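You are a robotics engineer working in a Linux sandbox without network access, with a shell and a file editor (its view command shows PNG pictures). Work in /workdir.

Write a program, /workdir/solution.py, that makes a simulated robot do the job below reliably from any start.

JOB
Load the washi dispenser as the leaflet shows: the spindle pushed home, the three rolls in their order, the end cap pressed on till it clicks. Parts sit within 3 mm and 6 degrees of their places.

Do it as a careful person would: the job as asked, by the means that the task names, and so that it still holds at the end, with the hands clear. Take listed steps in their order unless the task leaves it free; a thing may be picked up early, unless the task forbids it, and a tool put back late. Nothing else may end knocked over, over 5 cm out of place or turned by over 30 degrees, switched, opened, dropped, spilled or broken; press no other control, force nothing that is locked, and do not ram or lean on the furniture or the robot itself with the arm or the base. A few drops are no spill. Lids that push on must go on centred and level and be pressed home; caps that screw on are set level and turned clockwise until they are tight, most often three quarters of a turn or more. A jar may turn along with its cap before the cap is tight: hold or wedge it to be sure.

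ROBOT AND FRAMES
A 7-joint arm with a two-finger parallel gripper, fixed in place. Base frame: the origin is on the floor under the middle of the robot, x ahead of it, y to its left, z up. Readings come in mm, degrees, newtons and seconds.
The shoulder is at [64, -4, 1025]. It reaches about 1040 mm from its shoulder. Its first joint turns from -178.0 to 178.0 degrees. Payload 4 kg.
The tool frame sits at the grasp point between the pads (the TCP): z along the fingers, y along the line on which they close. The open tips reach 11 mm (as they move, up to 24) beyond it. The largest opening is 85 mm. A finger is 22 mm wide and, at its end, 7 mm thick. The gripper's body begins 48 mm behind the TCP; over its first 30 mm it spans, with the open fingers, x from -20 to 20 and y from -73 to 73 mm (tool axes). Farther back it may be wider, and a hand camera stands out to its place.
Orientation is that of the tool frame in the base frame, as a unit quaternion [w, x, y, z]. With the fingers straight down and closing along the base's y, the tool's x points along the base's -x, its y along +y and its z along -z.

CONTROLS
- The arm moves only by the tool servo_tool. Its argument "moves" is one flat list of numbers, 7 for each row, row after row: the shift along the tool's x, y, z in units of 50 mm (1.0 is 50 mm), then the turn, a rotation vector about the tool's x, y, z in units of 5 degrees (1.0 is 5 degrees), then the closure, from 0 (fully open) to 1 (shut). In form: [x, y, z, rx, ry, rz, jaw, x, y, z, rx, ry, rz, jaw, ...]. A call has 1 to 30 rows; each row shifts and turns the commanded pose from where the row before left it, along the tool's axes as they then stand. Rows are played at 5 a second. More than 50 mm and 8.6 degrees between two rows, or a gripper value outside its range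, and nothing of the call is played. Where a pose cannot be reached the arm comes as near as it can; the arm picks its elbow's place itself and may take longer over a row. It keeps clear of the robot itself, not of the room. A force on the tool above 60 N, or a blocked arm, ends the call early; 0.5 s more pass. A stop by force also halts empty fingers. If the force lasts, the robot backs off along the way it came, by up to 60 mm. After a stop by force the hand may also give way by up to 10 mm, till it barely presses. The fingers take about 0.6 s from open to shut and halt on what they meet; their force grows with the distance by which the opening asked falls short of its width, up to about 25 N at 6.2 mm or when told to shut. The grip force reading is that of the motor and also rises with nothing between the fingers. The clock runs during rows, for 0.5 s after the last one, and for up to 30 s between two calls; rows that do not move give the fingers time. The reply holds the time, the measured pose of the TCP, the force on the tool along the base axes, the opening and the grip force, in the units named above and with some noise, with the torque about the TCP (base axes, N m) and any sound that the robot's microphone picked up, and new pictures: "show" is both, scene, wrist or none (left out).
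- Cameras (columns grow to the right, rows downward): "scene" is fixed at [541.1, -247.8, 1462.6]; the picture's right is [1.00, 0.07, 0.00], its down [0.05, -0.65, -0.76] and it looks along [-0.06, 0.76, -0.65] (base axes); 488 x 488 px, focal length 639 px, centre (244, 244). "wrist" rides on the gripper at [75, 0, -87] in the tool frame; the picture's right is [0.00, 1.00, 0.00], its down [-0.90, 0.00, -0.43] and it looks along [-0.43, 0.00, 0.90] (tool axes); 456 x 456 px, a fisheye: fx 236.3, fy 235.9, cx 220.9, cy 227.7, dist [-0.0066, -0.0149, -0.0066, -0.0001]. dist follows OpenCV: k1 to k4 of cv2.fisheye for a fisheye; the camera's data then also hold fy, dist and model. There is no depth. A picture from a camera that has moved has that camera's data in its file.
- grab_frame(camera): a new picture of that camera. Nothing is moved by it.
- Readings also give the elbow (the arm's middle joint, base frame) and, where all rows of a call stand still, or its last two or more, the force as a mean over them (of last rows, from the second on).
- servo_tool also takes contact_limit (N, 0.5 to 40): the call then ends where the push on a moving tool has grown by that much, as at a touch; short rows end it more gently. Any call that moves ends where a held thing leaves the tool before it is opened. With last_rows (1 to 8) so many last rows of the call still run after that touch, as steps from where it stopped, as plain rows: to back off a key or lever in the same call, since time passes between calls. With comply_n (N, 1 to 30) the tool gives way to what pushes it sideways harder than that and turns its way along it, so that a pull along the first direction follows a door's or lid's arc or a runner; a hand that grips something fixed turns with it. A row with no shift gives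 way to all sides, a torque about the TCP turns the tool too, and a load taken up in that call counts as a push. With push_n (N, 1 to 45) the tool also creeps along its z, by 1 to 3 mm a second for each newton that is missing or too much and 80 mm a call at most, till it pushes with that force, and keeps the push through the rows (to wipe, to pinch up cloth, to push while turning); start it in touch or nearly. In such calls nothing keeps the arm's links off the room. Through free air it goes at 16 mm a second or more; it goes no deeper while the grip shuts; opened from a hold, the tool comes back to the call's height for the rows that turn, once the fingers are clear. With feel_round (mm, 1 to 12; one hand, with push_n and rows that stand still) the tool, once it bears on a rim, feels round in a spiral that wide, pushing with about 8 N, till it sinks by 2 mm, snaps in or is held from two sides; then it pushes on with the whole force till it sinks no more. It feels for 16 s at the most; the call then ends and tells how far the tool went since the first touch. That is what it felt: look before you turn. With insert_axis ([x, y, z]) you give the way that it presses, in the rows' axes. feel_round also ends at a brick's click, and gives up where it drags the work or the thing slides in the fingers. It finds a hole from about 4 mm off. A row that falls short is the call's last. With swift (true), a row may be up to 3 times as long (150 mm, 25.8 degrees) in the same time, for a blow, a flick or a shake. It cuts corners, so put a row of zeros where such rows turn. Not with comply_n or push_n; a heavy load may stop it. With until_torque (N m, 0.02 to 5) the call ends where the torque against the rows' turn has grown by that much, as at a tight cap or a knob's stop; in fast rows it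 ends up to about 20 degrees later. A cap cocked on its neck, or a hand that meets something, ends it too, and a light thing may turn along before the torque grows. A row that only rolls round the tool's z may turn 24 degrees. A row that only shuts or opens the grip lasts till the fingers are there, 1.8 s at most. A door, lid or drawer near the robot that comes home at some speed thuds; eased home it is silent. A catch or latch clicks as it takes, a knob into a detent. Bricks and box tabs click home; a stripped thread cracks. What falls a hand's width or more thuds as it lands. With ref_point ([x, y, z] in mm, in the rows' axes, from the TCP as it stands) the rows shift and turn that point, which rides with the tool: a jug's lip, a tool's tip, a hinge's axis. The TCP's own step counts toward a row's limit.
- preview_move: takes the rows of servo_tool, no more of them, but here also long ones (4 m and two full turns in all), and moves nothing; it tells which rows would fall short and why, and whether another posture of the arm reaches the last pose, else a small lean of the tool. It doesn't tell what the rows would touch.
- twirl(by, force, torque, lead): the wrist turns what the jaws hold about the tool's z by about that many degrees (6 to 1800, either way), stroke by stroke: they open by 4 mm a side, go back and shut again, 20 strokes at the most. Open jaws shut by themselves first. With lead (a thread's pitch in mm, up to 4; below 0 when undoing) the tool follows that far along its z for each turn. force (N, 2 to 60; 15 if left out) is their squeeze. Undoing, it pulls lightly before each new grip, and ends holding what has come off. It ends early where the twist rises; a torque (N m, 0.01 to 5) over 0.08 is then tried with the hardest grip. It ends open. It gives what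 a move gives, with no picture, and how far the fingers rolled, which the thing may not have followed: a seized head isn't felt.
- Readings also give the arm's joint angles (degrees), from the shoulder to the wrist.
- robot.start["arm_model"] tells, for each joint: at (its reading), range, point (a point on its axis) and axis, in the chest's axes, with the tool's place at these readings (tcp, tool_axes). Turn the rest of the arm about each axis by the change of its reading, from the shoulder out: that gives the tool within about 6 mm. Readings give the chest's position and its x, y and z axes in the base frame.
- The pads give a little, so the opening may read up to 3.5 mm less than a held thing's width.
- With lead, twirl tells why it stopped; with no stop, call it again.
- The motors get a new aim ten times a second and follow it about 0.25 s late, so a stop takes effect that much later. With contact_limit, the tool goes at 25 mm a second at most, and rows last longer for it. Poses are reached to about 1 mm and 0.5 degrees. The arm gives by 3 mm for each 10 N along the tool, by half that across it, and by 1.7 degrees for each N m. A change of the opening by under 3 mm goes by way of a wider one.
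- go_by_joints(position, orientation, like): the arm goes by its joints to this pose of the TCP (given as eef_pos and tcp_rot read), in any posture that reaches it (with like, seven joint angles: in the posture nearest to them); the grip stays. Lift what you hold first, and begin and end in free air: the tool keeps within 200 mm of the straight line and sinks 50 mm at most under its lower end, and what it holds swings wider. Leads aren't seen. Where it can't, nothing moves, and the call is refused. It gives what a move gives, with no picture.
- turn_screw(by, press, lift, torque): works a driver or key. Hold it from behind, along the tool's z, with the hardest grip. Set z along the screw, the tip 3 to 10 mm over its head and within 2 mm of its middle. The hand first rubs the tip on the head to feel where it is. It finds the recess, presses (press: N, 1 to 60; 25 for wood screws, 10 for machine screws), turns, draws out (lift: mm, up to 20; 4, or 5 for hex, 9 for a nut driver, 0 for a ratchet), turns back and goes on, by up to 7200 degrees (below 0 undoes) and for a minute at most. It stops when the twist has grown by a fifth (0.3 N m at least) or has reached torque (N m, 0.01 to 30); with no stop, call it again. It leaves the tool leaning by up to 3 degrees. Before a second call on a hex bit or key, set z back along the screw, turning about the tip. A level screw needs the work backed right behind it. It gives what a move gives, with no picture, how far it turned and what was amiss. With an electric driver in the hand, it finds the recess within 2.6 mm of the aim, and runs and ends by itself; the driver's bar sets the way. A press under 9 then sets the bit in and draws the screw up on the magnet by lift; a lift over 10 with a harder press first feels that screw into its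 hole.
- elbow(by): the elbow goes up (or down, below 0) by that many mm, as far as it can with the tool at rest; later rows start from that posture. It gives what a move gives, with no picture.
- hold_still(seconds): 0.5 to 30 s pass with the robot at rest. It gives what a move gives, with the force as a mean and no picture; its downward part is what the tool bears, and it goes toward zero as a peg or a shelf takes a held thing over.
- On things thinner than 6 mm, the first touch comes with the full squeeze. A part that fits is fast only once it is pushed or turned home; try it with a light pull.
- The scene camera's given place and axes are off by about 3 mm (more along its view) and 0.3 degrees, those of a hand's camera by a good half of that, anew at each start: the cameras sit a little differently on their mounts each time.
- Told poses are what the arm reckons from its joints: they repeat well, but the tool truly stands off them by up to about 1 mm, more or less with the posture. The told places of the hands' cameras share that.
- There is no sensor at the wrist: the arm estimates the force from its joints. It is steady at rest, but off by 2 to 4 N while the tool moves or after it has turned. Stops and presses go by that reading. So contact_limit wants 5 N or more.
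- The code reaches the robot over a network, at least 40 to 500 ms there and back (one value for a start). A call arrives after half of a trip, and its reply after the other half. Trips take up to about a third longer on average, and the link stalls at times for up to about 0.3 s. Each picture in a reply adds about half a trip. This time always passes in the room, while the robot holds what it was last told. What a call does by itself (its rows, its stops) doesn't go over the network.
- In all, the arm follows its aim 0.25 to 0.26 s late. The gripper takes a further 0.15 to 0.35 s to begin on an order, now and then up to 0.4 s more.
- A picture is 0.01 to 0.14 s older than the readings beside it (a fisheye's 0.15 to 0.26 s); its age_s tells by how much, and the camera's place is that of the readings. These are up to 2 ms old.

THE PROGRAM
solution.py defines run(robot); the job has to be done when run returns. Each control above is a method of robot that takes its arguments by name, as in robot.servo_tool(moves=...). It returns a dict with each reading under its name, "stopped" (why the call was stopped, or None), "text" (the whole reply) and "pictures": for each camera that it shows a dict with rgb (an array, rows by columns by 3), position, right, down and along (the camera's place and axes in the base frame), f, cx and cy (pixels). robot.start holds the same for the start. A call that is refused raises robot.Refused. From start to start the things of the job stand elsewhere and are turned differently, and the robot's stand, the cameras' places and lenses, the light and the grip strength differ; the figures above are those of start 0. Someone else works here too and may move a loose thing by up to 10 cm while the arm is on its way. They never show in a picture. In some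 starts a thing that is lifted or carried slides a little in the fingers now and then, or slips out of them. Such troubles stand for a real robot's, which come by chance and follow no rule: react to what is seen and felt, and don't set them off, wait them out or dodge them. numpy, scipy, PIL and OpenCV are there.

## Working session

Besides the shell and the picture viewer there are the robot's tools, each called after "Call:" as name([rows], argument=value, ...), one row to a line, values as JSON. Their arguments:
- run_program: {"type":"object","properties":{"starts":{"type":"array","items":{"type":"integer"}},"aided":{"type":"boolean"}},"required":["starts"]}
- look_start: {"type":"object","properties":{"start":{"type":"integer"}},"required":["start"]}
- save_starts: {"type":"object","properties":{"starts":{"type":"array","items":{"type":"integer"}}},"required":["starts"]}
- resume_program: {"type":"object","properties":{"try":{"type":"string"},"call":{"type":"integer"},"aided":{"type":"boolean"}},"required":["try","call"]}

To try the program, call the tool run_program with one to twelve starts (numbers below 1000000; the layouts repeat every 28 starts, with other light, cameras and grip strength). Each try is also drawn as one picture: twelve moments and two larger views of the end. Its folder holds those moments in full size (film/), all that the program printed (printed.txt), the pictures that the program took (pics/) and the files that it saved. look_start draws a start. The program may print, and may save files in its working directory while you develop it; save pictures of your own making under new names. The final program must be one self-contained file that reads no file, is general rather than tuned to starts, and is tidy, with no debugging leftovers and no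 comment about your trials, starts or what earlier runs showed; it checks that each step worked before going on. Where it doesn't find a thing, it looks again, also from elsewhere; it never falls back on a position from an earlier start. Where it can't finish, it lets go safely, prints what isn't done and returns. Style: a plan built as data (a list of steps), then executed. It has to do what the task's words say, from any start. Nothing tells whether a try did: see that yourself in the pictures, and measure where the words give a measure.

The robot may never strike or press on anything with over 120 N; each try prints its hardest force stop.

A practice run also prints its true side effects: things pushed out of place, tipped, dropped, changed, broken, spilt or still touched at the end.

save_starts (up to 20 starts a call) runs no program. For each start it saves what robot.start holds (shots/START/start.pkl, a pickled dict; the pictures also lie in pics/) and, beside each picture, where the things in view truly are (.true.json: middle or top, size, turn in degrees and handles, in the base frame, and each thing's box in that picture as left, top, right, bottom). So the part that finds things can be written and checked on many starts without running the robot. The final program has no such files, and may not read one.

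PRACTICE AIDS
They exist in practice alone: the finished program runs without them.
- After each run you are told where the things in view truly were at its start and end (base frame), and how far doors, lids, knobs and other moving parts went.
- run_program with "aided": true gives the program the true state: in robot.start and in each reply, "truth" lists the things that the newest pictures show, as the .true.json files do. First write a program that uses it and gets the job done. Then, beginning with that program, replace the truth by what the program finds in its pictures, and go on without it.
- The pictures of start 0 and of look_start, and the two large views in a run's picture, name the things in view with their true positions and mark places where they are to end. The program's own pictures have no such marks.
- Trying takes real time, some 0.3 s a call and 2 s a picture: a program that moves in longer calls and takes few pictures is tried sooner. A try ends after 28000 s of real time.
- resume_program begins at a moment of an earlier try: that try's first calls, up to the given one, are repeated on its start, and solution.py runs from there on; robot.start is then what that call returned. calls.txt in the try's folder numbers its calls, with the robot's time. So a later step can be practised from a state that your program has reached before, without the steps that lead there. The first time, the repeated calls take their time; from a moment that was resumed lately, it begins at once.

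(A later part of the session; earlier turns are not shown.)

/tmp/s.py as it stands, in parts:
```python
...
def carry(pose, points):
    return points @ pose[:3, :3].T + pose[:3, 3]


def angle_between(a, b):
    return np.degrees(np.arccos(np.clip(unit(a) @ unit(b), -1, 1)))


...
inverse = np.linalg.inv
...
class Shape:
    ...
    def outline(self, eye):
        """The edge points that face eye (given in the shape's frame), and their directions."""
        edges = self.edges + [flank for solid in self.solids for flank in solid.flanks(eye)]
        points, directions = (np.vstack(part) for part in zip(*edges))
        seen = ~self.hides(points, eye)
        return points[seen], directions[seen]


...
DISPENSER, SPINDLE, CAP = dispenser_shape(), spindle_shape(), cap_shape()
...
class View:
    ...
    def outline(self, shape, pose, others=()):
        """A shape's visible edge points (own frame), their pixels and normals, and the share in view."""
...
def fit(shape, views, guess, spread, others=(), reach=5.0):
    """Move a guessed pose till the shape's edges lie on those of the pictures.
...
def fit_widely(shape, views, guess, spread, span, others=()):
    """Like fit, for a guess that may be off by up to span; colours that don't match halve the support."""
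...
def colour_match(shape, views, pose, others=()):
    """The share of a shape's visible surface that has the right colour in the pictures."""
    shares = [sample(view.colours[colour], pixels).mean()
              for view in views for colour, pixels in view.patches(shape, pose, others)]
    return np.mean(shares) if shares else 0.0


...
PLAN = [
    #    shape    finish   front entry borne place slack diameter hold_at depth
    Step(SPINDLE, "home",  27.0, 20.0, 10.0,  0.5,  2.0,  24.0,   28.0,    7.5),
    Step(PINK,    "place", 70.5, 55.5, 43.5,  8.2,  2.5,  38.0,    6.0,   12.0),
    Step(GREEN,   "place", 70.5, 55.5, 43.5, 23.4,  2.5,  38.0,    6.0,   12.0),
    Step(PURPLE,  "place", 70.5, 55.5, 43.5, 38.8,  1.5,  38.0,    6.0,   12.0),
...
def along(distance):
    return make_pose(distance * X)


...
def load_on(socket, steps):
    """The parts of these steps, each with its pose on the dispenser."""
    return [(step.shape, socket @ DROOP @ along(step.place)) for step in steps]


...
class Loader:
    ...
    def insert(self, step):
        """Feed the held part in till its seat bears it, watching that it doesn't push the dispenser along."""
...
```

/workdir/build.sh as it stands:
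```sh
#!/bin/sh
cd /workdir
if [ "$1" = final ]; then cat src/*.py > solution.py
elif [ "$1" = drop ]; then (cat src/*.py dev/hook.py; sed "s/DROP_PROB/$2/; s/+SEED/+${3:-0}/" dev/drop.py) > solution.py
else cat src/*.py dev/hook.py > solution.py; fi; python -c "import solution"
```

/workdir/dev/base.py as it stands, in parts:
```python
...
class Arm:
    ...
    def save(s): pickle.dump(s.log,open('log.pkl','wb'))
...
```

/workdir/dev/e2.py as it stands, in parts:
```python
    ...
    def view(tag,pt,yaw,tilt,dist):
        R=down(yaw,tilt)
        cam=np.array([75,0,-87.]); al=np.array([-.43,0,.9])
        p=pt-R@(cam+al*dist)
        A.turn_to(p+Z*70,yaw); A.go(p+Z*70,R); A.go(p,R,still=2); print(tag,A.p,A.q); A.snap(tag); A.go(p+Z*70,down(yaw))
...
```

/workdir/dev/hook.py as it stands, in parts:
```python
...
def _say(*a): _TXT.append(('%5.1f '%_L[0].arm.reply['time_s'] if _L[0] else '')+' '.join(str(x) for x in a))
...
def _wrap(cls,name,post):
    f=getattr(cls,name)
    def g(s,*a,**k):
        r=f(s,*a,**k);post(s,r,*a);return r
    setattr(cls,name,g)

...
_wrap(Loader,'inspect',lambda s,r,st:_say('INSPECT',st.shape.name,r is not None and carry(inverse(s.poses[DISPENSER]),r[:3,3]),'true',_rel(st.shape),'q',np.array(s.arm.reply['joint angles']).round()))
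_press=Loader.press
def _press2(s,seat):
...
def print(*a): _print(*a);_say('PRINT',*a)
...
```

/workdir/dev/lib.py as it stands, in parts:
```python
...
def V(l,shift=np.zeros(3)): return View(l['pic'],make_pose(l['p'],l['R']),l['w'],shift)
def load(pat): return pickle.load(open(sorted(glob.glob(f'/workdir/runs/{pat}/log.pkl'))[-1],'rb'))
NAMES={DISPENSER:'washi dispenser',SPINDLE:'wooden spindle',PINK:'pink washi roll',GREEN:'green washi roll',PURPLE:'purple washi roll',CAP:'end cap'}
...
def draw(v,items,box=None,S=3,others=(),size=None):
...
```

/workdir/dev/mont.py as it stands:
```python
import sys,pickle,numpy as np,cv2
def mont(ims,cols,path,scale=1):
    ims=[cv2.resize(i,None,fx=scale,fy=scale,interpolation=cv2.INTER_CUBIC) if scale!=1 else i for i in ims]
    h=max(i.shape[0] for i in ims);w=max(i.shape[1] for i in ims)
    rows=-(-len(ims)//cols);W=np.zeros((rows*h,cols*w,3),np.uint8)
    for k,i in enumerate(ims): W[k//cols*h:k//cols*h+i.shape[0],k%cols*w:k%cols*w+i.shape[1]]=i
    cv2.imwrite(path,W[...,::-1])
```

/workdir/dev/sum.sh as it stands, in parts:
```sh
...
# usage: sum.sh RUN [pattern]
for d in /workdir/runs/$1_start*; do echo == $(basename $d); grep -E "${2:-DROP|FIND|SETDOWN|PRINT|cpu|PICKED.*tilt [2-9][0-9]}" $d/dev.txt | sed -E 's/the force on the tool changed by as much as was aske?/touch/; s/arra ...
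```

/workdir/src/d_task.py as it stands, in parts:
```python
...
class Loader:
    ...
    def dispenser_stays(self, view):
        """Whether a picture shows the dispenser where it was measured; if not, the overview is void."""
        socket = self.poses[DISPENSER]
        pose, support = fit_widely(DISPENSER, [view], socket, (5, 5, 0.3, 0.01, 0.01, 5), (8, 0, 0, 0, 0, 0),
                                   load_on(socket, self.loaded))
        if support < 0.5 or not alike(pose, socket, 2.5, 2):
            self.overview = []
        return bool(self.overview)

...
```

Call:
run_program(starts=[2016,2017,2018,2020,2021,2024,2025,2031,2035,2036,2038,2039])

```text
start 2016: the program ran to its end; ended at 446 s after 243 calls; force stops 0; side effects: none; picture: runs/025_start2016/film.png
truly, at the start (base frame, mm): washi dispenser middle [455.0, 570.0, 780.0], turned 76.0 degrees; wooden spindle middle [719.0, 250.0, 760.0], turned 37.0 degrees; pink washi roll middle [614.0, 457.0, 767.0], turned -137.0 degrees; green washi roll middle [585.0, 356.0, 767.0], turned 38.0 degrees; purple washi roll middle [551.0, 399.0, 767.0], turned 38.0 degrees; end cap middle [650.0, 416.0, 767.0], turned 43.0 degrees; roll rest middle [569.0, 378.0, 745.0], turned -52.0 degrees; roll rest middle [632.0, 436.0, 745.0], turned -47.0 degrees; spindle rest middle [723.0, 246.0, 745.0], turned -53.0 degrees
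truly, at the end (base frame, mm): washi dispenser middle [454.0, 569.0, 780.0], turned 77.0 degrees; wooden spindle middle [440.0, 565.0, 797.0], turned -29.0 degrees; pink washi roll middle [438.0, 555.0, 796.0], turned -29.0 degrees; green washi roll middle [442.0, 570.0, 796.0], turned -28.0 degrees; purple washi roll middle [445.0, 585.0, 796.0], turned -25.0 degrees; end cap middle [449.0, 602.0, 796.0], turned -19.0 degrees; purple bead middle [292.0, 637.0, 757.0], turned -45.0 degrees; knurled end knob middle [332.0, 677.0, 758.0], turned -135.0 degrees; gold spacer middle [259.0, 670.0, 754.0], turned -45.0 degrees; green bead middle [299.0, 709.0, 757.0], turned -45.0 degrees; bead board middle [279.0, 689.0, 748.0], turned -45.0 degrees; heart bead middle [227.0, 702.0, 760.0], turned -45.0 degrees; gold spacer middle [266.0, 742.0, 754.0], turned -45.0 degrees; leaflet middle [639.0, 639.0, 883.0], turned -45.0 degrees; roll rest middle [569.0, 378.0, 745.0], turned -53.0 degrees; roll rest middle [631.0, 436.0, 745.0], turned -47.0 degrees
The dispenser is loaded.

start 2017: the program ran to its end; ended at 322 s after 176 calls; force stops 0; side effects: none; picture: runs/025_start2017/film.png
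truly, at the start (base frame, mm): washi dispenser middle [413.0, 361.0, 780.0], turned 63.0 degrees; wooden spindle middle [668.0, 153.0, 760.0], turned 45.0 degrees; pink washi roll middle [618.0, 350.0, 767.0], turned -146.0 degrees; green washi roll middle [585.0, 257.0, 767.0], turned 58.0 degrees; purple washi roll middle [539.0, 287.0, 767.0], turned 58.0 degrees; end cap middle [647.0, 304.0, 767.0], turned 34.0 degrees; diary middle [621.0, -322.0, 1184.0], turned -135.0 degrees; diary middle [594.0, -348.0, 1180.0], turned -135.0 degrees; diary middle [568.0, -376.0, 1181.0], turned -135.0 degrees; thick catalogue middle [662.0, -344.0, 896.0], turned -135.0 degrees; thick catalogue middle [626.0, -381.0, 896.0], turned -135.0 degrees; spindle rest middle [672.0, 149.0, 745.0], turned -45.0 degrees
truly, at the end (base frame, mm): washi dispenser middle [412.0, 360.0, 780.0], turned 63.0 degrees; wooden spindle middle [398.0, 360.0, 797.0], turned 170.0 degrees; pink washi roll middle [393.0, 351.0, 797.0], turned -39.0 degrees; green washi roll middle [400.0, 364.0, 796.0], turned 170.0 degrees; purple washi roll middle [406.0, 378.0, 796.0], turned -164.0 degrees; end cap middle [414.0, 394.0, 796.0], turned -31.0 degrees; purple bead middle [221.0, 566.0, 757.0], turned -45.0 degrees; knurled end knob middle [261.0, 606.0, 758.0], turned -135.0 degrees; leaflet middle [588.0, 549.0, 883.0], turned -46.0 degrees; gold spacer middle [189.0, 599.0, 754.0], turned -45.0 degrees; green bead middle [228.0, 639.0, 757.0], turned -45.0 degrees; bead board middle [208.0, 619.0, 748.0], turned -45.0 degrees; heart bead middle [156.0, 631.0, 760.0], turned -45.0 degrees; roll rest middle [563.0, 274.0, 745.0], turned -32.0 degrees; gold spacer middle [196.0, 671.0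, 754.0], turned -45.0 degrees; roll rest middle [633.0, 327.0, 745.0], turned -56.0 degrees
The dispenser is loaded.

start 2018: the program ran to its end; ended at 335 s after 192 calls; force stops 0; side effects: none; picture: runs/025_start2018/film.png
truly, at the start (base frame, mm): washi dispenser middle [460.0, 337.0, 780.0], turned -23.0 degrees; wooden spindle middle [781.0, 50.0, 760.0], turned 62.0 degrees; pink washi roll middle [717.0, 195.0, 767.0], turned -151.0 degrees; green washi roll middle [628.0, 102.0, 767.0], turned 40.0 degrees; purple washi roll middle [593.0, 144.0, 767.0], turned 40.0 degrees; end cap middle [741.0, 146.0, 767.0], turned 28.0 degrees; purple bead middle [363.0, 425.0, 757.0], turned -45.0 degrees; gold spacer middle [330.0, 458.0, 754.0], turned -45.0 degrees; knurled end knob middle [402.0, 465.0, 758.0], turned -135.0 degrees; heart bead middle [298.0, 490.0, 760.0], turned -45.0 degrees; bead board middle [350.0, 477.0, 748.0], turned -45.0 degrees; green bead middle [370.0, 497.0, 757.0], turned -45.0 degrees; gold spacer middle [337.0, 530.0, 754.0], turned -45.0 degrees; marble pen holder middle [254.0, 594.0, 762.0], turned -45.0 degrees; leaflet middle [704.0, 421.0, 883.0], turned -42.0 degrees; roll rest middle [611.0, 124.0, 745.0], turned -50.0 degrees
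truly, at the end (base frame, mm): washi dispenser middle [459.0, 337.0, 780.0], turned -23.0 degrees; pink washi roll middle [449.0, 355.0, 796.0], turned -119.0 degrees; green washi roll middle [463.0, 349.0, 796.0], turned 84.0 degrees; purple washi roll middle [477.0, 343.0, 796.0], turned 98.0 degrees; end cap middle [493.0, 336.0, 796.0], turned -148.0 degrees; roll rest middle [610.0, 123.0, 745.0], turned -49.0 degrees; purple bead middle [363.0, 425.0, 757.0], turned -45.0 degrees; leaflet middle [704.0, 421.0, 883.0], turned -42.0 degrees; knurled end knob middle [402.0, 465.0, 758.0], turned -135.0 degrees; gold spacer middle [330.0, 458.0, 754.0], turned -45.0 degrees; green bead middle [370.0, 497.0, 757.0], turned -45.0 degrees; bead board middle [350.0, 477.0, 748.0], turned -45.0 degrees; roll rest middle [729.0, 171.0, 745.0], turned -61.0 degrees; heart bead middle [298.0, 490.0, 760.0], turned -45.0 degrees; gold spacer middle [337.0, 530.0, 754.0], turned -45.0 degrees; spindle rest middle [787.0, 48.0, 745.0], turned -27.0 degrees
The dispenser is loaded.

start 2020: the program ran to its end; ended at 310 s after 181 calls; force stops 0; side effects: none; picture: runs/025_start2020/film.png
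truly, at the start (base frame, mm): washi dispenser middle [547.0, 407.0, 780.0], turned 24.0 degrees; wooden spindle middle [791.0, 166.0, 760.0], turned 60.0 degrees; pink washi roll middle [689.0, 276.0, 767.0], turned -130.0 degrees; green washi roll middle [708.0, 64.0, 767.0], turned 29.0 degrees; purple washi roll middle [681.0, 112.0, 767.0], turned 29.0 degrees; end cap middle [730.0, 239.0, 767.0], turned 50.0 degrees; roll rest middle [695.0, 88.0, 745.0], turned -61.0 degrees; roll rest middle [709.0, 257.0, 745.0], turned -40.0 degrees; spindle rest middle [797.0, 163.0, 745.0], turned -30.0 degrees
truly, at the end (base frame, mm): washi dispenser middle [545.0, 407.0, 780.0], turned 25.0 degrees; pink washi roll middle [524.0, 411.0, 797.0], turned -77.0 degrees; green washi roll middle [538.0, 418.0, 796.0], turned -164.0 degrees; purple washi roll middle [552.0, 424.0, 796.0], turned -147.0 degrees; end cap middle [567.0, 432.0, 796.0], turned -95.0 degrees; leaflet middle [753.0, 445.0, 883.0], turned -45.0 degrees; roll rest middle [709.0, 257.0, 745.0], turned -40.0 degrees; knurled end knob middle [438.0, 500.0, 758.0], turned -135.0 degrees; purple bead middle [398.0, 460.0, 757.0], turned -45.0 degrees; green bead middle [405.0, 533.0, 757.0], turned -45.0 degrees; bead board middle [385.0, 513.0, 748.0], turned -45.0 degrees; spindle rest middle [797.0, 163.0, 745.0], turned -30.0 degrees; gold spacer middle [365.0, 493.0, 754.0], turned -45.0 degrees; roll rest middle [694.0, 87.0, 745.0], turned -60.0 degrees; gold spacer middle [373.0, 565.0, 754.0], turned -45.0 degrees; heart bead middle [333.0, 525.0, 760.0], turned -45.0 degrees
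The dispenser is loaded.

start 2021: the program ran to its end; ended at 323 s after 180 calls; force stops 0; side effects: none; picture: runs/025_start2021/film.png
truly, at the start (base frame, mm): washi dispenser middle [603.0, 325.0, 780.0], turned 87.0 degrees; wooden spindle middle [713.0, 63.0, 760.0], turned 40.0 degrees; pink washi roll middle [723.0, 260.0, 767.0], turned -127.0 degrees; green washi roll middle [700.0, 180.0, 767.0], turned 42.0 degrees; purple washi roll middle [663.0, 221.0, 767.0], turned 42.0 degrees; end cap middle [766.0, 226.0, 767.0], turned 53.0 degrees; diary middle [735.0, -419.0, 1180.0], turned -135.0 degrees; diary middle [762.0, -392.0, 1184.0], turned -135.0 degrees; diary middle [683.0, -473.0, 1188.0], turned -135.0 degrees; diary middle [656.0, -499.0, 1188.0], turned -135.0 degrees; diary middle [630.0, -526.0, 1181.0], turned -135.0 degrees
truly, at the end (base frame, mm): washi dispenser middle [602.0, 322.0, 780.0], turned 89.0 degrees; wooden spindle middle [589.0, 316.0, 797.0], turned -159.0 degrees; pink washi roll middle [589.0, 306.0, 796.0], turned -159.0 degrees; green washi roll middle [589.0, 321.0, 796.0], turned -46.0 degrees; purple washi roll middle [590.0, 336.0, 796.0], turned -18.0 degrees; end cap middle [590.0, 354.0, 796.0], turned -11.0 degrees; roll rest middle [682.0, 201.0, 745.0], turned -49.0 degrees; leaflet middle [728.0, 455.0, 883.0], turned -48.0 degrees; roll rest middle [744.0, 242.0, 745.0], turned -37.0 degrees; purple bead middle [363.0, 496.0, 757.0], turned -45.0 degrees; knurled end knob middle [402.0, 535.0, 758.0], turned -135.0 degrees; spindle rest middle [718.0, 59.0, 745.0], turned -50.0 degrees; gold spacer middle [330.0, 528.0, 754.0], turned -45.0 degrees; bead board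 middle [350.0, 548.0, 748.0], turned -45.0 degrees; green bead middle [370.0, 568.0, 757.0], turned -45.0 degrees; heart bead middle [298.0, 561.0, 760.0], turned -45.0 degrees
The dispenser is loaded.

start 2024: the program ran to its end; ended at 394 s after 226 calls; force stops 0; side effects: none; picture: runs/025_start2024/film.png
truly, at the start (base frame, mm): washi dispenser middle [406.0, 490.0, 780.0], turned 142.0 degrees; wooden spindle middle [770.0, 187.0, 760.0], turned 68.0 degrees; pink washi roll middle [616.0, 357.0, 767.0], turned -136.0 degrees; green washi roll middle [624.0, 197.0, 767.0], turned 43.0 degrees; purple washi roll middle [586.0, 237.0, 767.0], turned 43.0 degrees; end cap middle [652.0, 317.0, 767.0], turned 44.0 degrees; roll rest middle [606.0, 218.0, 745.0], turned -47.0 degrees; roll rest middle [634.0, 337.0, 745.0], turned -46.0 degrees; leaflet middle [667.0, 522.0, 883.0], turned -45.0 degrees; spindle rest middle [776.0, 186.0, 745.0], turned -22.0 degrees
truly, at the end (base frame, mm): washi dispenser middle [406.0, 490.0, 780.0], turned 142.0 degrees; pink washi roll middle [412.0, 470.0, 797.0], turned -106.0 degrees; green washi roll middle [400.0, 479.0, 796.0], turned 30.0 degrees; purple washi roll middle [388.0, 488.0, 796.0], turned 42.0 degrees; end cap middle [374.0, 499.0, 796.0], turned 40.0 degrees; purple bead middle [292.0, 566.0, 757.0], turned -45.0 degrees; knurled end knob middle [332.0, 606.0, 758.0], turned -135.0 degrees; bead board middle [279.0, 619.0, 748.0], turned -45.0 degrees; green bead middle [299.0, 639.0, 757.0], turned -45.0 degrees; marble pen holder middle [184.0, 735.0, 762.0], turned -45.0 degrees; leaflet middle [667.0, 522.0, 883.0], turned -45.0 degrees; roll rest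 middle [633.0, 336.0, 745.0], turned -46.0 degrees; roll rest middle [603.0, 216.0, 745.0], turned -47.0 degrees; leaflet middle [328.0, 879.0, 883.0], turned -45.0 degrees
green roll: it is 17.2 mm off its place
purple roll: the arm did not get there (stopped in row 9: the held thing left the tool; the commanded pose is now the measured one)
The dispenser is loaded.

start 2025: the program ran to its end; ended at 310 s after 175 calls; force stops 0; side effects: none; picture: runs/025_start2025/film.png
truly, at the start (base frame, mm): washi dispenser middle [550.0, 379.0, 780.0], turned 130.0 degrees; wooden spindle middle [757.0, 169.0, 760.0], turned 22.0 degrees; pink washi roll middle [661.0, 335.0, 767.0], turned -141.0 degrees; green washi roll middle [607.0, 198.0, 767.0], turned 43.0 degrees; purple washi roll middle [570.0, 238.0, 767.0], turned 43.0 degrees; end cap middle [694.0, 291.0, 767.0], turned 39.0 degrees; roll rest middle [589.0, 219.0, 745.0], turned -47.0 degrees; roll rest middle [677.0, 313.0, 745.0], turned -51.0 degrees; leaflet middle [656.0, 527.0, 883.0], turned -42.0 degrees; purple bead middle [292.0, 566.0, 757.0], turned -45.0 degrees; knurled end knob middle [332.0, 606.0, 758.0], turned -135.0 degrees
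truly, at the end (base frame, mm): washi dispenser middle [550.0, 379.0, 780.0], turned 130.0 degrees; wooden spindle middle [545.0, 366.0, 797.0], turned -61.0 degrees; pink washi roll middle [552.0, 358.0, 797.0], turned -129.0 degrees; green washi roll middle [542.0, 370.0, 796.0], turned -60.0 degrees; purple washi roll middle [532.0, 382.0, 796.0], turned 26.0 degrees; end cap middle [521.0, 395.0, 796.0], turned -121.0 degrees; roll rest middle [589.0, 219.0, 745.0], turned -48.0 degrees; roll rest middle [677.0, 313.0, 745.0], turned -51.0 degrees; leaflet middle [656.0, 527.0, 883.0], turned -42.0 degrees; spindle rest middle [760.0, 164.0, 745.0], turned -68.0 degrees; purple bead middle [292.0, 566.0, 757.0], turned -45.0 degrees; knurled end knob middle [332.0, 606.0, 758.0], turned -135.0 degrees
The dispenser is loaded.

start 2031: the program ran to its end; ended at 365 s after 180 calls; force stops 0; side effects: none; picture: runs/025_start2031/film.png
truly, at the start (base frame, mm): washi dispenser middle [435.0, 496.0, 780.0], turned -168.0 degrees; pink washi roll middle [585.0, 419.0, 767.0], turned -144.0 degrees; green washi roll middle [534.0, 305.0, 767.0], turned 21.0 degrees; purple washi roll middle [515.0, 357.0, 767.0], turned 21.0 degrees; end cap middle [616.0, 373.0, 767.0], turned 35.0 degrees; purple bead middle [292.0, 566.0, 757.0], turned -45.0 degrees; gold spacer middle [259.0, 599.0, 754.0], turned -45.0 degrees; heart bead middle [227.0, 631.0, 760.0], turned -45.0 degrees; bead board middle [279.0, 619.0, 748.0], turned -45.0 degrees; knurled end knob middle [332.0, 606.0, 758.0], turned -135.0 degrees; green bead middle [299.0, 639.0, 757.0], turned -45.0 degrees; gold spacer middle [266.0, 671.0, 754.0], turned -45.0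 degrees; marble pen holder middle [184.0, 735.0, 762.0], turned -45.0 degrees
truly, at the end (base frame, mm): washi dispenser middle [435.0, 496.0, 780.0], turned -168.0 degrees; pink washi roll middle [455.0, 487.0, 797.0], turned -70.0 degrees; green washi roll middle [440.0, 484.0, 796.0], turned 93.0 degrees; purple washi roll middle [425.0, 481.0, 796.0], turned 6.0 degrees; end cap middle [408.0, 477.0, 796.0], turned -64.0 degrees; roll rest middle [526.0, 332.0, 745.0], turned -69.0 degrees; purple bead middle [292.0, 566.0, 757.0], turned -45.0 degrees; roll rest middle [600.0, 395.0, 745.0], turned -54.0 degrees; knurled end knob middle [332.0, 606.0, 758.0], turned -135.0 degrees; leaflet middle [650.0, 529.0, 883.0], turned -42.0 degrees; gold spacer middle [259.0, 599.0, 754.0], turned -45.0 degrees; bead board middle [279.0, 619.0, 748.0], turned -45.0 degrees; green bead middle [299.0, 639.0, 757.0], turned -45.0 degrees; heart bead middle [227.0, 631.0, 760.0], turned -45.0 degrees; gold spacer middle [266.0, 671.0, 754.0], turned -45.0 degrees; spindle rest middle [651.0, 156.0, 745.0], turned -56.0 degrees
The dispenser is loaded.

start 2035: the program ran to its end; ended at 335 s after 180 calls; force stops 0; side effects: none; picture: runs/025_start2035/film.png
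truly, at the start (base frame, mm): washi dispenser middle [466.0, 418.0, 780.0], turned -58.0 degrees; wooden spindle middle [756.0, 269.0, 760.0], turned 65.0 degrees; pink washi roll middle [610.0, 380.0, 767.0], turned -141.0 degrees; green washi roll middle [590.0, 230.0, 767.0], turned 25.0 degrees; purple washi roll middle [567.0, 280.0, 767.0], turned 25.0 degrees; end cap middle [643.0, 336.0, 767.0], turned 38.0 degrees; diary middle [664.0, -348.0, 1180.0], turned -135.0 degrees; diary middle [639.0, -376.0, 1181.0], turned -135.0 degrees; roll rest middle [579.0, 256.0, 745.0], turned -65.0 degrees; thick catalogue middle [733.0, -344.0, 896.0], turned -135.0 degrees
truly, at the end (base frame, mm): washi dispenser middle [466.0, 418.0, 780.0], turned -58.0 degrees; pink washi roll middle [468.0, 439.0, 797.0], turned -158.0 degrees; green washi roll middle [476.0, 426.0, 796.0], turned 42.0 degrees; purple washi roll middle [483.0, 413.0, 796.0], turned 48.0 degrees; end cap middle [493.0, 398.0, 796.0], turned 51.0 degrees; roll rest middle [577.0, 255.0, 745.0], turned -65.0 degrees; roll rest middle [626.0, 358.0, 745.0], turned -51.0 degrees; leaflet middle [628.0, 556.0, 883.0], turned -49.0 degrees; purple bead middle [292.0, 566.0, 757.0], turned -45.0 degrees; knurled end knob middle [332.0, 606.0, 758.0], turned -135.0 degrees; gold spacer middle [259.0, 599.0, 754.0], turned -45.0 degrees; bead board middle [279.0, 619.0, 748.0], turned -45.0 degrees; green bead middle [299.0, 639.0, 757.0], turned -45.0 degrees; spindle rest middle [762.0, 267.0, 745.0], turned -25.0 degrees
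The dispenser is loaded.

start 2036: the program ran to its end; ended at 345 s after 194 calls; force stops 0; side effects: none; picture: runs/025_start2036/film.png
truly, at the start (base frame, mm): washi dispenser middle [561.0, 324.0, 780.0], turned 170.0 degrees; wooden spindle middle [807.0, 176.0, 760.0], turned 64.0 degrees; pink washi roll middle [654.0, 225.0, 767.0], turned -130.0 degrees; green washi roll middle [573.0, 134.0, 767.0], turned 53.0 degrees; purple washi roll middle [529.0, 167.0, 767.0], turned 53.0 degrees; end cap middle [695.0, 189.0, 767.0], turned 50.0 degrees; diary middle [700.0, -454.0, 1180.0], turned -135.0 degrees; diary middle [727.0, -428.0, 1184.0], turned -135.0 degrees; diary middle [674.0, -482.0, 1181.0], turned -135.0 degrees; diary middle [648.0, -508.0, 1188.0], turned -135.0 degrees; diary middle [621.0, -534.0, 1188.0], turned -135.0 degrees
truly, at the end (base frame, mm): washi dispenser middle [561.0, 324.0, 780.0], turned 170.0 degrees; wooden spindle middle [566.0, 310.0, 797.0], turned 75.0 degrees; pink washi roll middle [576.0, 309.0, 796.0], turned -65.0 degrees; green washi roll middle [561.0, 311.0, 796.0], turned 36.0 degrees; purple washi roll middle [545.0, 314.0, 795.0], turned 53.0 degrees; end cap middle [529.0, 317.0, 796.0], turned -76.0 degrees; roll rest middle [674.0, 206.0, 745.0], turned -39.0 degrees; roll rest middle [551.0, 151.0, 745.0], turned -37.0 degrees; leaflet middle [672.0, 451.0, 883.0], turned -46.0 degrees; spindle rest middle [813.0, 174.0, 745.0], turned -25.0 degrees; purple bead middle [327.0, 460.0, 757.0], turned -45.0 degrees; knurled end knob middle [367.0, 500.0, 758.0], turned -135.0 degrees; green bead middle [334.0, 533.0, 757.0], turned -45.0 degrees; gold spacer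 middle [295.0, 493.0, 754.0], turned -45.0 degrees; bead board middle [315.0, 513.0, 748.0], turned -45.0 degrees
The dispenser is loaded.

start 2038: the program ran to its end; ended at 320 s after 178 calls; force stops 0; side effects: none; picture: runs/025_start2038/film.png
truly, at the start (base frame, mm): washi dispenser middle [430.0, 505.0, 780.0], turned 120.0 degrees; wooden spindle middle [633.0, 232.0, 760.0], turned 38.0 degrees; pink washi roll middle [654.0, 320.0, 767.0], turned -122.0 degrees; green washi roll middle [508.0, 280.0, 767.0], turned 43.0 degrees; purple washi roll middle [471.0, 320.0, 767.0], turned 43.0 degrees; end cap middle [700.0, 290.0, 767.0], turned 58.0 degrees; spindle rest middle [637.0, 227.0, 745.0], turned -52.0 degrees; roll rest middle [490.0, 301.0, 745.0], turned -47.0 degrees; roll rest middle [677.0, 305.0, 745.0], turned -32.0 degrees
truly, at the end (base frame, mm): washi dispenser middle [430.0, 505.0, 780.0], turned 121.0 degrees; wooden spindle middle [423.0, 493.0, 797.0], turned -59.0 degrees; pink washi roll middle [428.0, 484.0, 797.0], turned -125.0 degrees; green washi roll middle [420.0, 497.0, 796.0], turned -23.0 degrees; purple washi roll middle [412.0, 510.0, 795.0], turned -38.0 degrees; end cap middle [403.0, 525.0, 796.0], turned 12.0 degrees; roll rest middle [489.0, 299.0, 745.0], turned -47.0 degrees; purple bead middle [292.0, 566.0, 757.0], turned -45.0 degrees; knurled end knob middle [332.0, 606.0, 758.0], turned -135.0 degrees; gold spacer middle [259.0, 599.0, 754.0], turned -45.0 degrees; bead board middle [279.0, 619.0, 748.0], turned -45.0 degrees; green bead middle [299.0, 639.0, 757.0], turned -45.0 degrees; leaflet middle [659.0, 539.0, 883.0], turned -46.0 degrees; heart bead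 middle [227.0, 631.0, 760.0], turned -45.0 degrees; gold spacer middle [266.0, 671.0, 754.0], turned -45.0 degrees; roll rest middle [677.0, 306.0, 745.0], turned -32.0 degrees
The dispenser is loaded.

start 2039: the program ran to its end; ended at 335 s after 181 calls; force stops 0; side effects: none; picture: runs/025_start2039/film.png
truly, at the start (base frame, mm): washi dispenser middle [575.0, 355.0, 780.0], turned 176.0 degrees; wooden spindle middle [722.0, 95.0, 760.0], turned 43.0 degrees; pink washi roll middle [685.0, 293.0, 767.0], turned -148.0 degrees; green washi roll middle [662.0, 192.0, 767.0], turned 57.0 degrees; purple washi roll middle [616.0, 222.0, 767.0], turned 57.0 degrees; end cap middle [713.0, 246.0, 767.0], turned 32.0 degrees; purple bead middle [327.0, 531.0, 757.0], turned -45.0 degrees; gold spacer middle [295.0, 564.0, 754.0], turned -45.0 degrees; knurled end knob middle [367.0, 571.0, 758.0], turned -135.0 degrees; heart bead middle [262.0, 596.0, 760.0], turned -45.0 degrees; bead board middle [315.0, 583.0, 748.0], turned -45.0 degrees; green bead middle [334.0, 603.0, 757.0], turned -45.0 degrees; gold spacer middle [302.0, 636.0, 754.0], turned -45.0 degrees
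truly, at the end (base frame, mm): washi dispenser middle [537.0, 400.0, 780.0], turned 174.0 degrees; pink washi roll middle [552.0, 385.0, 796.0], turned -75.0 degrees; green washi roll middle [537.0, 387.0, 796.0], turned 74.0 degrees; purple washi roll middle [522.0, 388.0, 796.0], turned 77.0 degrees; end cap middle [505.0, 390.0, 796.0], turned 64.0 degrees; roll rest middle [640.0, 208.0, 745.0], turned -33.0 degrees; leaflet middle [693.0, 486.0, 883.0], turned -48.0 degrees; roll rest middle [699.0, 270.0, 745.0], turned -58.0 degrees; purple bead middle [327.0, 531.0, 757.0], turned -45.0 degrees; knurled end knob middle [367.0, 571.0, 758.0], turned -135.0 degrees; bead board middle [315.0, 583.0, 748.0], turned -45.0 degrees; green bead middle [334.0, 603.0, 757.0], turned -45.0 degrees; spindle rest middle [727.0, 91.0, 745.0], turned -47.0 degrees; gold spacer middle [302.0, 636.0, 754.0], turned -45.0 degrees
The dispenser is loaded.
```

```bash
cd /workdir; f(){ sed -E 's/the force on the tool changed by as much as was aske?/touch/; s/ +/ /g; s/dispenser_stays dispenser/stays/' | cut -c1-125; }; echo 2024; awk '$1>165 && $1<335' runs/025_start2024/dev.txt | grep -v "measure dispenser" | f; echo 2016; grep -E "slid|PICKED|stop|moved [2-9]" runs/025_start2016/dev.txt | f | cut -c1-75 | head -50
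```

```text
2024
169.9 PICKED green roll sense +1 tilt 1 pred [ 1. 58. 114.] w 37.6 q [ 10. 53. -20. 70. 17. 60. 103.]
175.2 #24 inhand green roll [-6.1 -0.6 10.9] pitch 0.6 sup 0.90 w 37.6
175.2 #24 stays 1 [418.9 463.6 797.5] yaw 142.3 moved 0.7 sup 0.94 rate 0.56 col 0.75
181.0 #25 inhand green roll [-6.2 -0.4 10.9] pitch 0.5 sup 0.88 w 37.6
181.0 #25 stays 1 [419.6 463.9 797.3] yaw 142.3 moved 1.1 sup 0.99 rate 0.00 col 0.55
186.0 stop: stopped in row 6: touch [ 0.7 -0.5 -0.3]
187.2 slid to 50.5: [50.8 -0.1 -0. ]
188.2 #26 stays 1 [419.5 463.5 797.4] yaw 142.2 moved 0.4 sup 0.98 rate 0.00 col 0.87
190.6 slid to 41.5: [42. -0.4 -0.2]
191.6 #27 stays 1 [419.2 463.8 797.5] yaw 142.2 moved 0.2 sup 0.97 rate 0.69 col 0.85
194.3 stop: stopped in row 5: touch [-0.2 1.7 -0.2]
195.9 stop: stopped in row 5: touch [-1.1 0.7 -0.2]
195.9 slid to 23.4: [40. -0.3 -0.5]
204.3 INSPECT green roll [40.6 0.1 -1.7] true None q [ 34. 40. -25. 87. 18. 58. 78.]
204.3 PRINT green roll: it is 17.2 mm off its place
211.2 INSPECT green roll [40.6 0.1 -1.7] true None q [ 34. 40. -25. 87. 18. 58. 77.]
223.2 slid to 23.4: [23.8 0.2 0.2]
231.2 INSPECT green roll [24.3 0.1 -1.1] true None q [ 35. 40. -24. 87. 18. 58. 78.]
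236.7 #34 measure purple roll 1 [584.3 236.3 766.3] yaw 132.3 moved 1.5 sup 0.78 rate 0.78 col 0.97
239.7 #35 measure purple roll 1 [584.2 236.8 767.2] yaw 132.1 moved 1.0 sup 0.95 rate 0.82 col 0.96
249.2 PICKED purple roll sense +1 tilt 1 pred [ 1. 55. 108.] w 37.6 q [ 13. 51. -22. 76. 19. 57. 94.]
251.5 stop: stopped in row 9: the held thing left the tool; the commanded pose is thud [-0.5 0.7 0.3]
251.5 PRINT purple roll: the arm did not get there (stopped in row 9: the held thing left the tool; the commanded pose is now
261.7 INSPECT purple roll False true None q [ 33. 40. -26. 86. 19. 58. 78.]
281.7 #43 search purple roll 0.68[585 236 767] 0.68[585 236 767] 0.50[586 236 773]
281.7 #43 search end cap 0.73[651 316 767] 0.73[651 316 767] 0.73[651 316 767]
289.6 #44 measure purple roll 1 [585.8 235.1 765.7] yaw 134.9 moved 1.7 sup 0.80 rate 0.80 col 0.94
292.7 #45 measure purple roll 1 [585.8 235.7 767.1] yaw 134.7 moved 1.5 sup 0.96 rate 0.82 col 0.97
302.1 PICKED purple roll sense +1 tilt 1 pred [ 1. 56. 111.] w 37.3 q [ 12. 52. -23. 75. 20. 58. 96.]
307.0 #46 inhand purple roll [-5.6 -0.6 10.4] pitch -0.0 sup 0.90 w 37.3
307.0 #46 stays 1 [418.7 463.4 797.3] yaw 142.1 moved 0.9 sup 0.91 rate 0.56 col 0.77
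312.5 #47 inhand purple roll [-5.8 -0.4 10.1] pitch 0.4 sup 0.88 w 37.3
312.5 #47 stays 1 [419.1 463.4 797.4] yaw 142.0 moved 1.1 sup 1.00 rate 0.00 col 0.79
318.4 slid to 50.5: [50.4 -0.7 0.3]
319.4 #48 stays 1 [419.4 463.8 797.3] yaw 142.3 moved 0.7 sup 0.97 rate 0.00 col 0.92
321.7 slid to 41.5: [41.3 -0.6 0.4]
322.7 #49 stays 1 [419.2 463.6 797.7] yaw 142.1 moved 0.5 sup 0.94 rate 0.70 col 0.88
325.7 slid to 38.8: [39.5 -0.2 0.5]
334.2 INSPECT purple roll [39. 0.1 -1.6] true None q [ 32. 40. -27. 87. 19. 58. 78.]
2016
 41.8 #6 measure spindle 1 [706.2 265.6 758.1] yaw -52.5 moved 4.2 sup 0.71
 41.8 #6 measure spindle 1 [706.6 265. 759.4] yaw -52.6 moved 3.3 sup 0.73 
 46.8 #7 measure spindle 1 [708.1 263.9 762. ] yaw -52.7 moved 4.6 sup 0.82
 55.8 PICKED spindle sense +1 tilt 2 pred [ 1. 81. -74.] w 24.0 q [ 28. 71.
 75.0 stop: stopped in row 6: touch [1. 2.6 0.2]
 76.6 stop: stopped in row 4: touch [-3.4 0.1 3.2]
 76.6 slid to 15.0: [15.2 0.3 0.2]
 80.3 slid to 8.0: [8.2 0.1 0.2]
 84.6 stop: stopped in row 8: touch [ 0.3 -0.3 0.1]
 86.0 stop: stopped in row 4: touch [ 1.7 0.8 -0.6]
 86.0 slid to -3.5: [ 1.4 -0.1 0.3]
100.1 #14 measure pink roll 1 [613.6 458.3 768.5] yaw 133.3 moved 3.0 sup 0
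111.9 PICKED pink roll sense +1 tilt 4 pred [ 1. 75. 93.] w 37.2 q [39. 68.
125.4 #17 stays 1 [431.8 551.7 798. ] yaw 72.2 moved 5.9 sup 0.69 rate 0.00
149.8 slid to 50.5: [51. 0.4 0.5]
153.0 slid to 41.5: [41.6 -0.5 0. ]
161.1 slid to 8.2: [9.1 0.3 0.8]
180.9 #27 measure green roll 1 [585.2 357. 767.7] yaw 127.5 moved 2.4 sup 0
189.8 PICKED green roll sense +1 tilt 6 pred [ 6. 66. 98.] w 37.6 q [30. 58
208.3 slid to 50.5: [50.9 0. -0.3]
211.6 slid to 41.5: [41.6 -0.3 -0.5]
217.7 slid to 23.4: [24.5 0.2 -0.3]
245.6 PICKED purple roll sense +1 tilt 6 pred [ 6. 65. 92.] w 37.2 q [35. 5
256.4 #37 stays 1 [436.6 553.7 798.2] yaw 75.5 moved 5.8 sup 0.69 rate 0.00
274.1 #41 stays 1 [435. 539.6 798.1] yaw 77.0 moved 8.3 sup 0.94 rate 0.00 
292.8 #45 stays 1 [437.6 553.5 798.3] yaw 76.5 moved 6.0 sup 0.73 rate 0.00
311.5 #49 stays 1 [437.4 550.2 797.9] yaw 77.0 moved 2.7 sup 0.70 rate 0.00
334.9 slid to 50.5: [50.9 -0.1 -0.5]
338.4 slid to 41.5: [41.6 -0.4 -0.9]
341.5 slid to 38.8: [39.1 -0.1 -0.2]
357.0 #58 measure end cap 1 [649.3 414.9 768.8] yaw -46.6 moved 2.8 sup 0.9
368.9 PICKED end cap sense +1 tilt 9 pred [ 5. 64. -86.] w 37.6 q [ 49. 66.
382.4 #61 stays 1 [434.5 540.4 798.1] yaw 76.9 moved 7.6 sup 0.74 rate 0.00
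400.6 #65 stays 1 [435.1 540.1 798.3] yaw 77.2 moved 8.0 sup 0.85 rate 0.00
425.5 slid to 58.5: [58.8 0.1 0.9]
429.1 stop: stopped in row 3: touch [-0.8 1.7 0.5]
429.1 slid to 55.0: [58.6 0.2 0.3]
434.1 stop: None snap [1. 8. 1.2]
436.3 stop: stopped in row 3: touch [-0.7 1.1 3.5]
436.3 slid to 52.0: [56. 0.4 0.6]
```

```bash
cd /workdir; cat > dev/t41.py <<'E'
import sys;sys.path.insert(0,'dev')
from lib import *
SH={s.name:s for s in NAMES}
L=load('025_start2016');ims=[]
for k in (17,37,41,61):
    e=L[k];v=V(e,e['shift']);sh=SH[e['held']];v.covers.append((sh,v.tool@L[k+1]['in_hand']))
    s=e['poses']['dispenser'];ld=load_on(s,PLAN[:e['n']])
    p0,s0=fit(DISPENSER,[v],s,(5,5,.3,.01,.01,5),ld)
    p2,s2=fit(DISPENSER,[v],s,(1,1,.3,.01,.01,.5),ld,3)
    p1,s1=fit_widely(DISPENSER,[v],s,(5,5,.3,.01,.01,5),(8,0,0,0,0,0),ld)
    print(k,[(carry(inverse(s),p[:3,3]).round(1),round(su,2),len(v.outline(DISPENSER,p,ld)[0])) for p,su in ((p0,s0),(p2,s2),(p1,s1))])
    ims.append(draw(v,[(DISPENSER,s)],box=(20,60,436,400),S=1.5,others=ld))
from PIL import Image
Image.fromarray(np.vstack([np.hstack(ims[:2]),np.hstack(ims[2:])])).save('v/t41.png')
E
python dev/t41.py
```

```text
17 [(array([-0.9,  0.5,  0. ]), np.float64(0.96), 67), (array([-0.9,  0.4,  0.1]), np.float64(0.96), 67), (array([2.7, 5.3, 0. ]), np.float64(0.69), 68)]
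37 [(array([-1.1,  0.4, -0. ]), np.float64(0.97), 63), (array([-1. ,  0.4,  0. ]), np.float64(0.97), 63), (array([5.6, 1.3, 0. ]), np.float64(0.69), 74)]
41 [(array([-0.7,  0.4, -0. ]), np.float64(0.95), 64), (array([-0.7,  0.3, -0. ]), np.float64(0.94), 64), (array([-8.3, -0.4,  0. ]), np.float64(0.94), 48)]
61 [(array([-0.6,  0.9, -0. ]), np.float64(1.0), 59), (array([-0.6,  0.8, -0. ]), np.float64(1.0), 60), (array([-7.6,  0.4, -0. ]), np.float64(0.74), 47)]
```

View /workdir/v/t41.png

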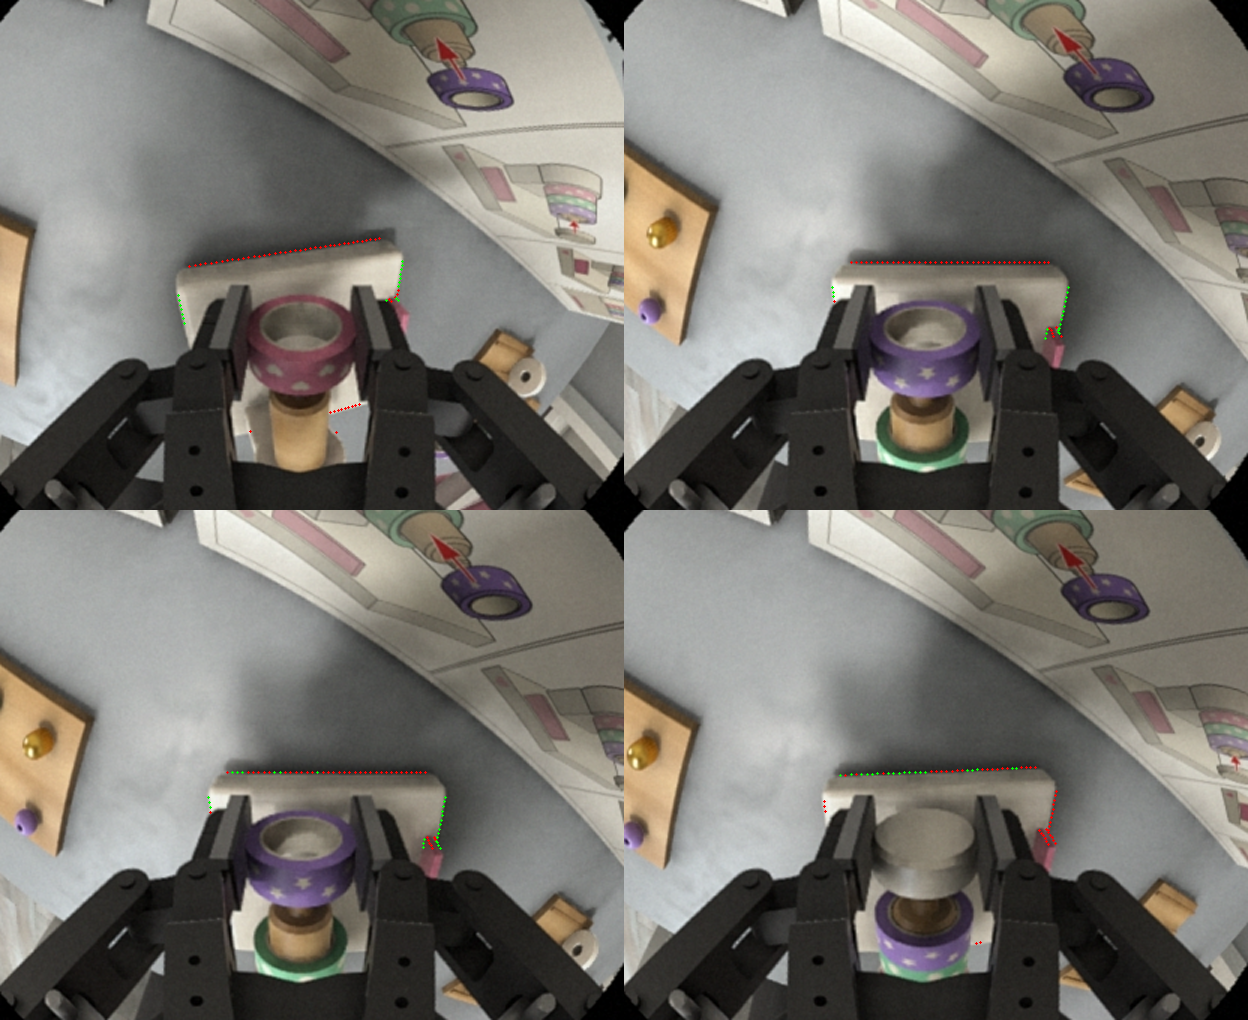

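```bash
cd /workdir; cat > dev/t42.py <<'E'
import sys;sys.path.insert(0,'dev')
from lib import *
from multiprocessing import Pool
SH={s.name:s for s in NAMES}
def job(f):
    L=pickle.load(open(f,'rb'));out=[]
    for k,e in enumerate(L[:-1]):
        if not e['held'] or e['tag'] not in ('line_up','<genexpr>','insert') or e['w']<15 or 'dispenser' not in e['poses']: continue
        v=V(e,e['shift']);sh=SH[e['held']];v.covers.append((sh,v.tool@L[k+1]['in_hand']))
        s=e['poses']['dispenser'];ld=load_on(s,PLAN[:e['n']])
        j=next((j for j in range(k+1,len(L)-1) if L[j]['tag']=='view_dispenser'),None)
        if j is None or 'dispenser' not in L[j+1]['poses']: continue
        later=carry(inverse(s),L[j+1]['poses']['dispenser'][:3,3])
        fits=[]
        for x in (0,-8,-4,4,8):
            p,su=fit(DISPENSER,[v],s@along(x),(5,5,.3,.01,.01,5),ld)
            fits.append((*carry(inverse(s),p[:3,3])[:2],angle_between(p[:3,0],s[:3,0]),su,len(v.outline(DISPENSER,p,ld)[0]),colour_match(DISPENSER,[v],p,ld)))
        out.append(dict(f=f[5:-8],k=k,next=j-k,n=e['n'],tag=e['tag'],later=later,fits=np.array(fits)))
    return out
fs=[f for f in sorted(glob.glob('runs/*/log.pkl')) if 13<=int(f[5:8])]
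with Pool(2) as p: R=[r for o in p.map(job,fs) for r in o]
pickle.dump(R,open('/tmp/stays.pkl','wb'));print(len(R))
E
time python dev/t42.py
cat > dev/t43.py <<'E'
import pickle,numpy as np
np.set_printoptions(precision=2,suppress=True,linewidth=200)
R=pickle.load(open('/tmp/stays.pkl','rb'))
rules={'old':lambda F:F[:,3]*np.where(F[:,5]>.25,1,.5),'share':lambda F:F[:,3],'count':lambda F:F[:,3]*F[:,4],'sqrt':lambda F:F[:,3]*F[:,4]**.5}
for name,rule in rules.items():
    fa,miss=[],[]
    for r in R:
        F=r['fits'];b=F[rule(F).argmax()];su=rule(F).max() if name=='old' else b[3]
        stays=su>=.5 and np.hypot(*b[:2])<2.5 and b[2]<2
        d=np.hypot(*r['later'][:2])
        if d<1.6 and not stays: fa.append((r['f'],r['k']))
        if d>3 and r['next']==1 and stays and r['n']<4: miss.append((r['f'],r['k']))
    print(name,'false alarms',len(fa),fa[:9],'missed',miss)
for r in R:
    if np.hypot(*r['later'][:2])>2.5 and r['next']==1 and r['n']<4:
        F=r['fits'];print(r['f'],r['k'],r['later'][:2],F[0,[0,1,3,4]],F[(F[:,3]*F[:,4]**.5).argmax(),[0,1,3,4]])
E
python dev/t43.py
```

```text
1133
old false alarms 12 [('023_start56', 25), ('023_start56', 29), ('024_start1011', 27), ('024_start1011', 33), ('024_start1029', 19), ('025_start2016', 17), ('025_start2016', 37), ('025_start2016', 41), ('025_start2016', 45)] missed []
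share false alarms 4 [('024_start1011', 27), ('024_start1011', 33), ('024_start1029', 19), ('025_start2016', 45)] missed []
count false alarms 1 [('024_start1011', 27)] missed []
sqrt false alarms 0 [] missed []
021_start21 8 [3.75 1.87] [  3.69   1.91   0.85 300.  ] [  3.69   1.91   0.85 300.  ]
021_start23 9 [5.53 0.56] [  1.61   0.2    0.76 299.  ] [  5.22   0.13   0.9  302.  ]
024_start1019 20 [2.46 0.77] [  1.45   0.76   0.93 167.  ] [  1.45   0.76   0.93 167.  ]
real	2m5.301s
user	3m46.948s
sys	0m4.752s
```

```bash
cd /workdir; python - <<'E'
p='src/d_task.py';s=open(p).read()
old='''        pose, support = fit_widely(DISPENSER, [view], socket, (5, 5, 0.3, 0.01, 0.01, 5), (8, 0, 0, 0, 0, 0),
                                   load_on(socket, self.loaded))
'''
new='''        load = load_on(socket, self.loaded)
        fits = [fit(DISPENSER, [view], socket @ along(x), (5, 5, 0.3, 0.01, 0.01, 5), load) for x in (0, -4, 4, -8, 8)]
        # Little of it shows past the hand, so a fit counts for more the more edges it explains.
        pose, support = max(fits, key=lambda hit: hit[1] * np.sqrt(len(view.outline(DISPENSER, hit[0], load)[0])))
'''
assert old in s
open(p,'w').write(s.replace(old,new))
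p='dev/hook.py';s=open(p).read()
s=s.replace("_press=Loader.press","_wrap(Loader,'dispenser_stays',lambda s,r,v:r or _say('#%d MOVED'%v.k))\n_press=Loader.press")
open(p,'w').write(s)
E
./build.sh
```

```text
(no output)
```

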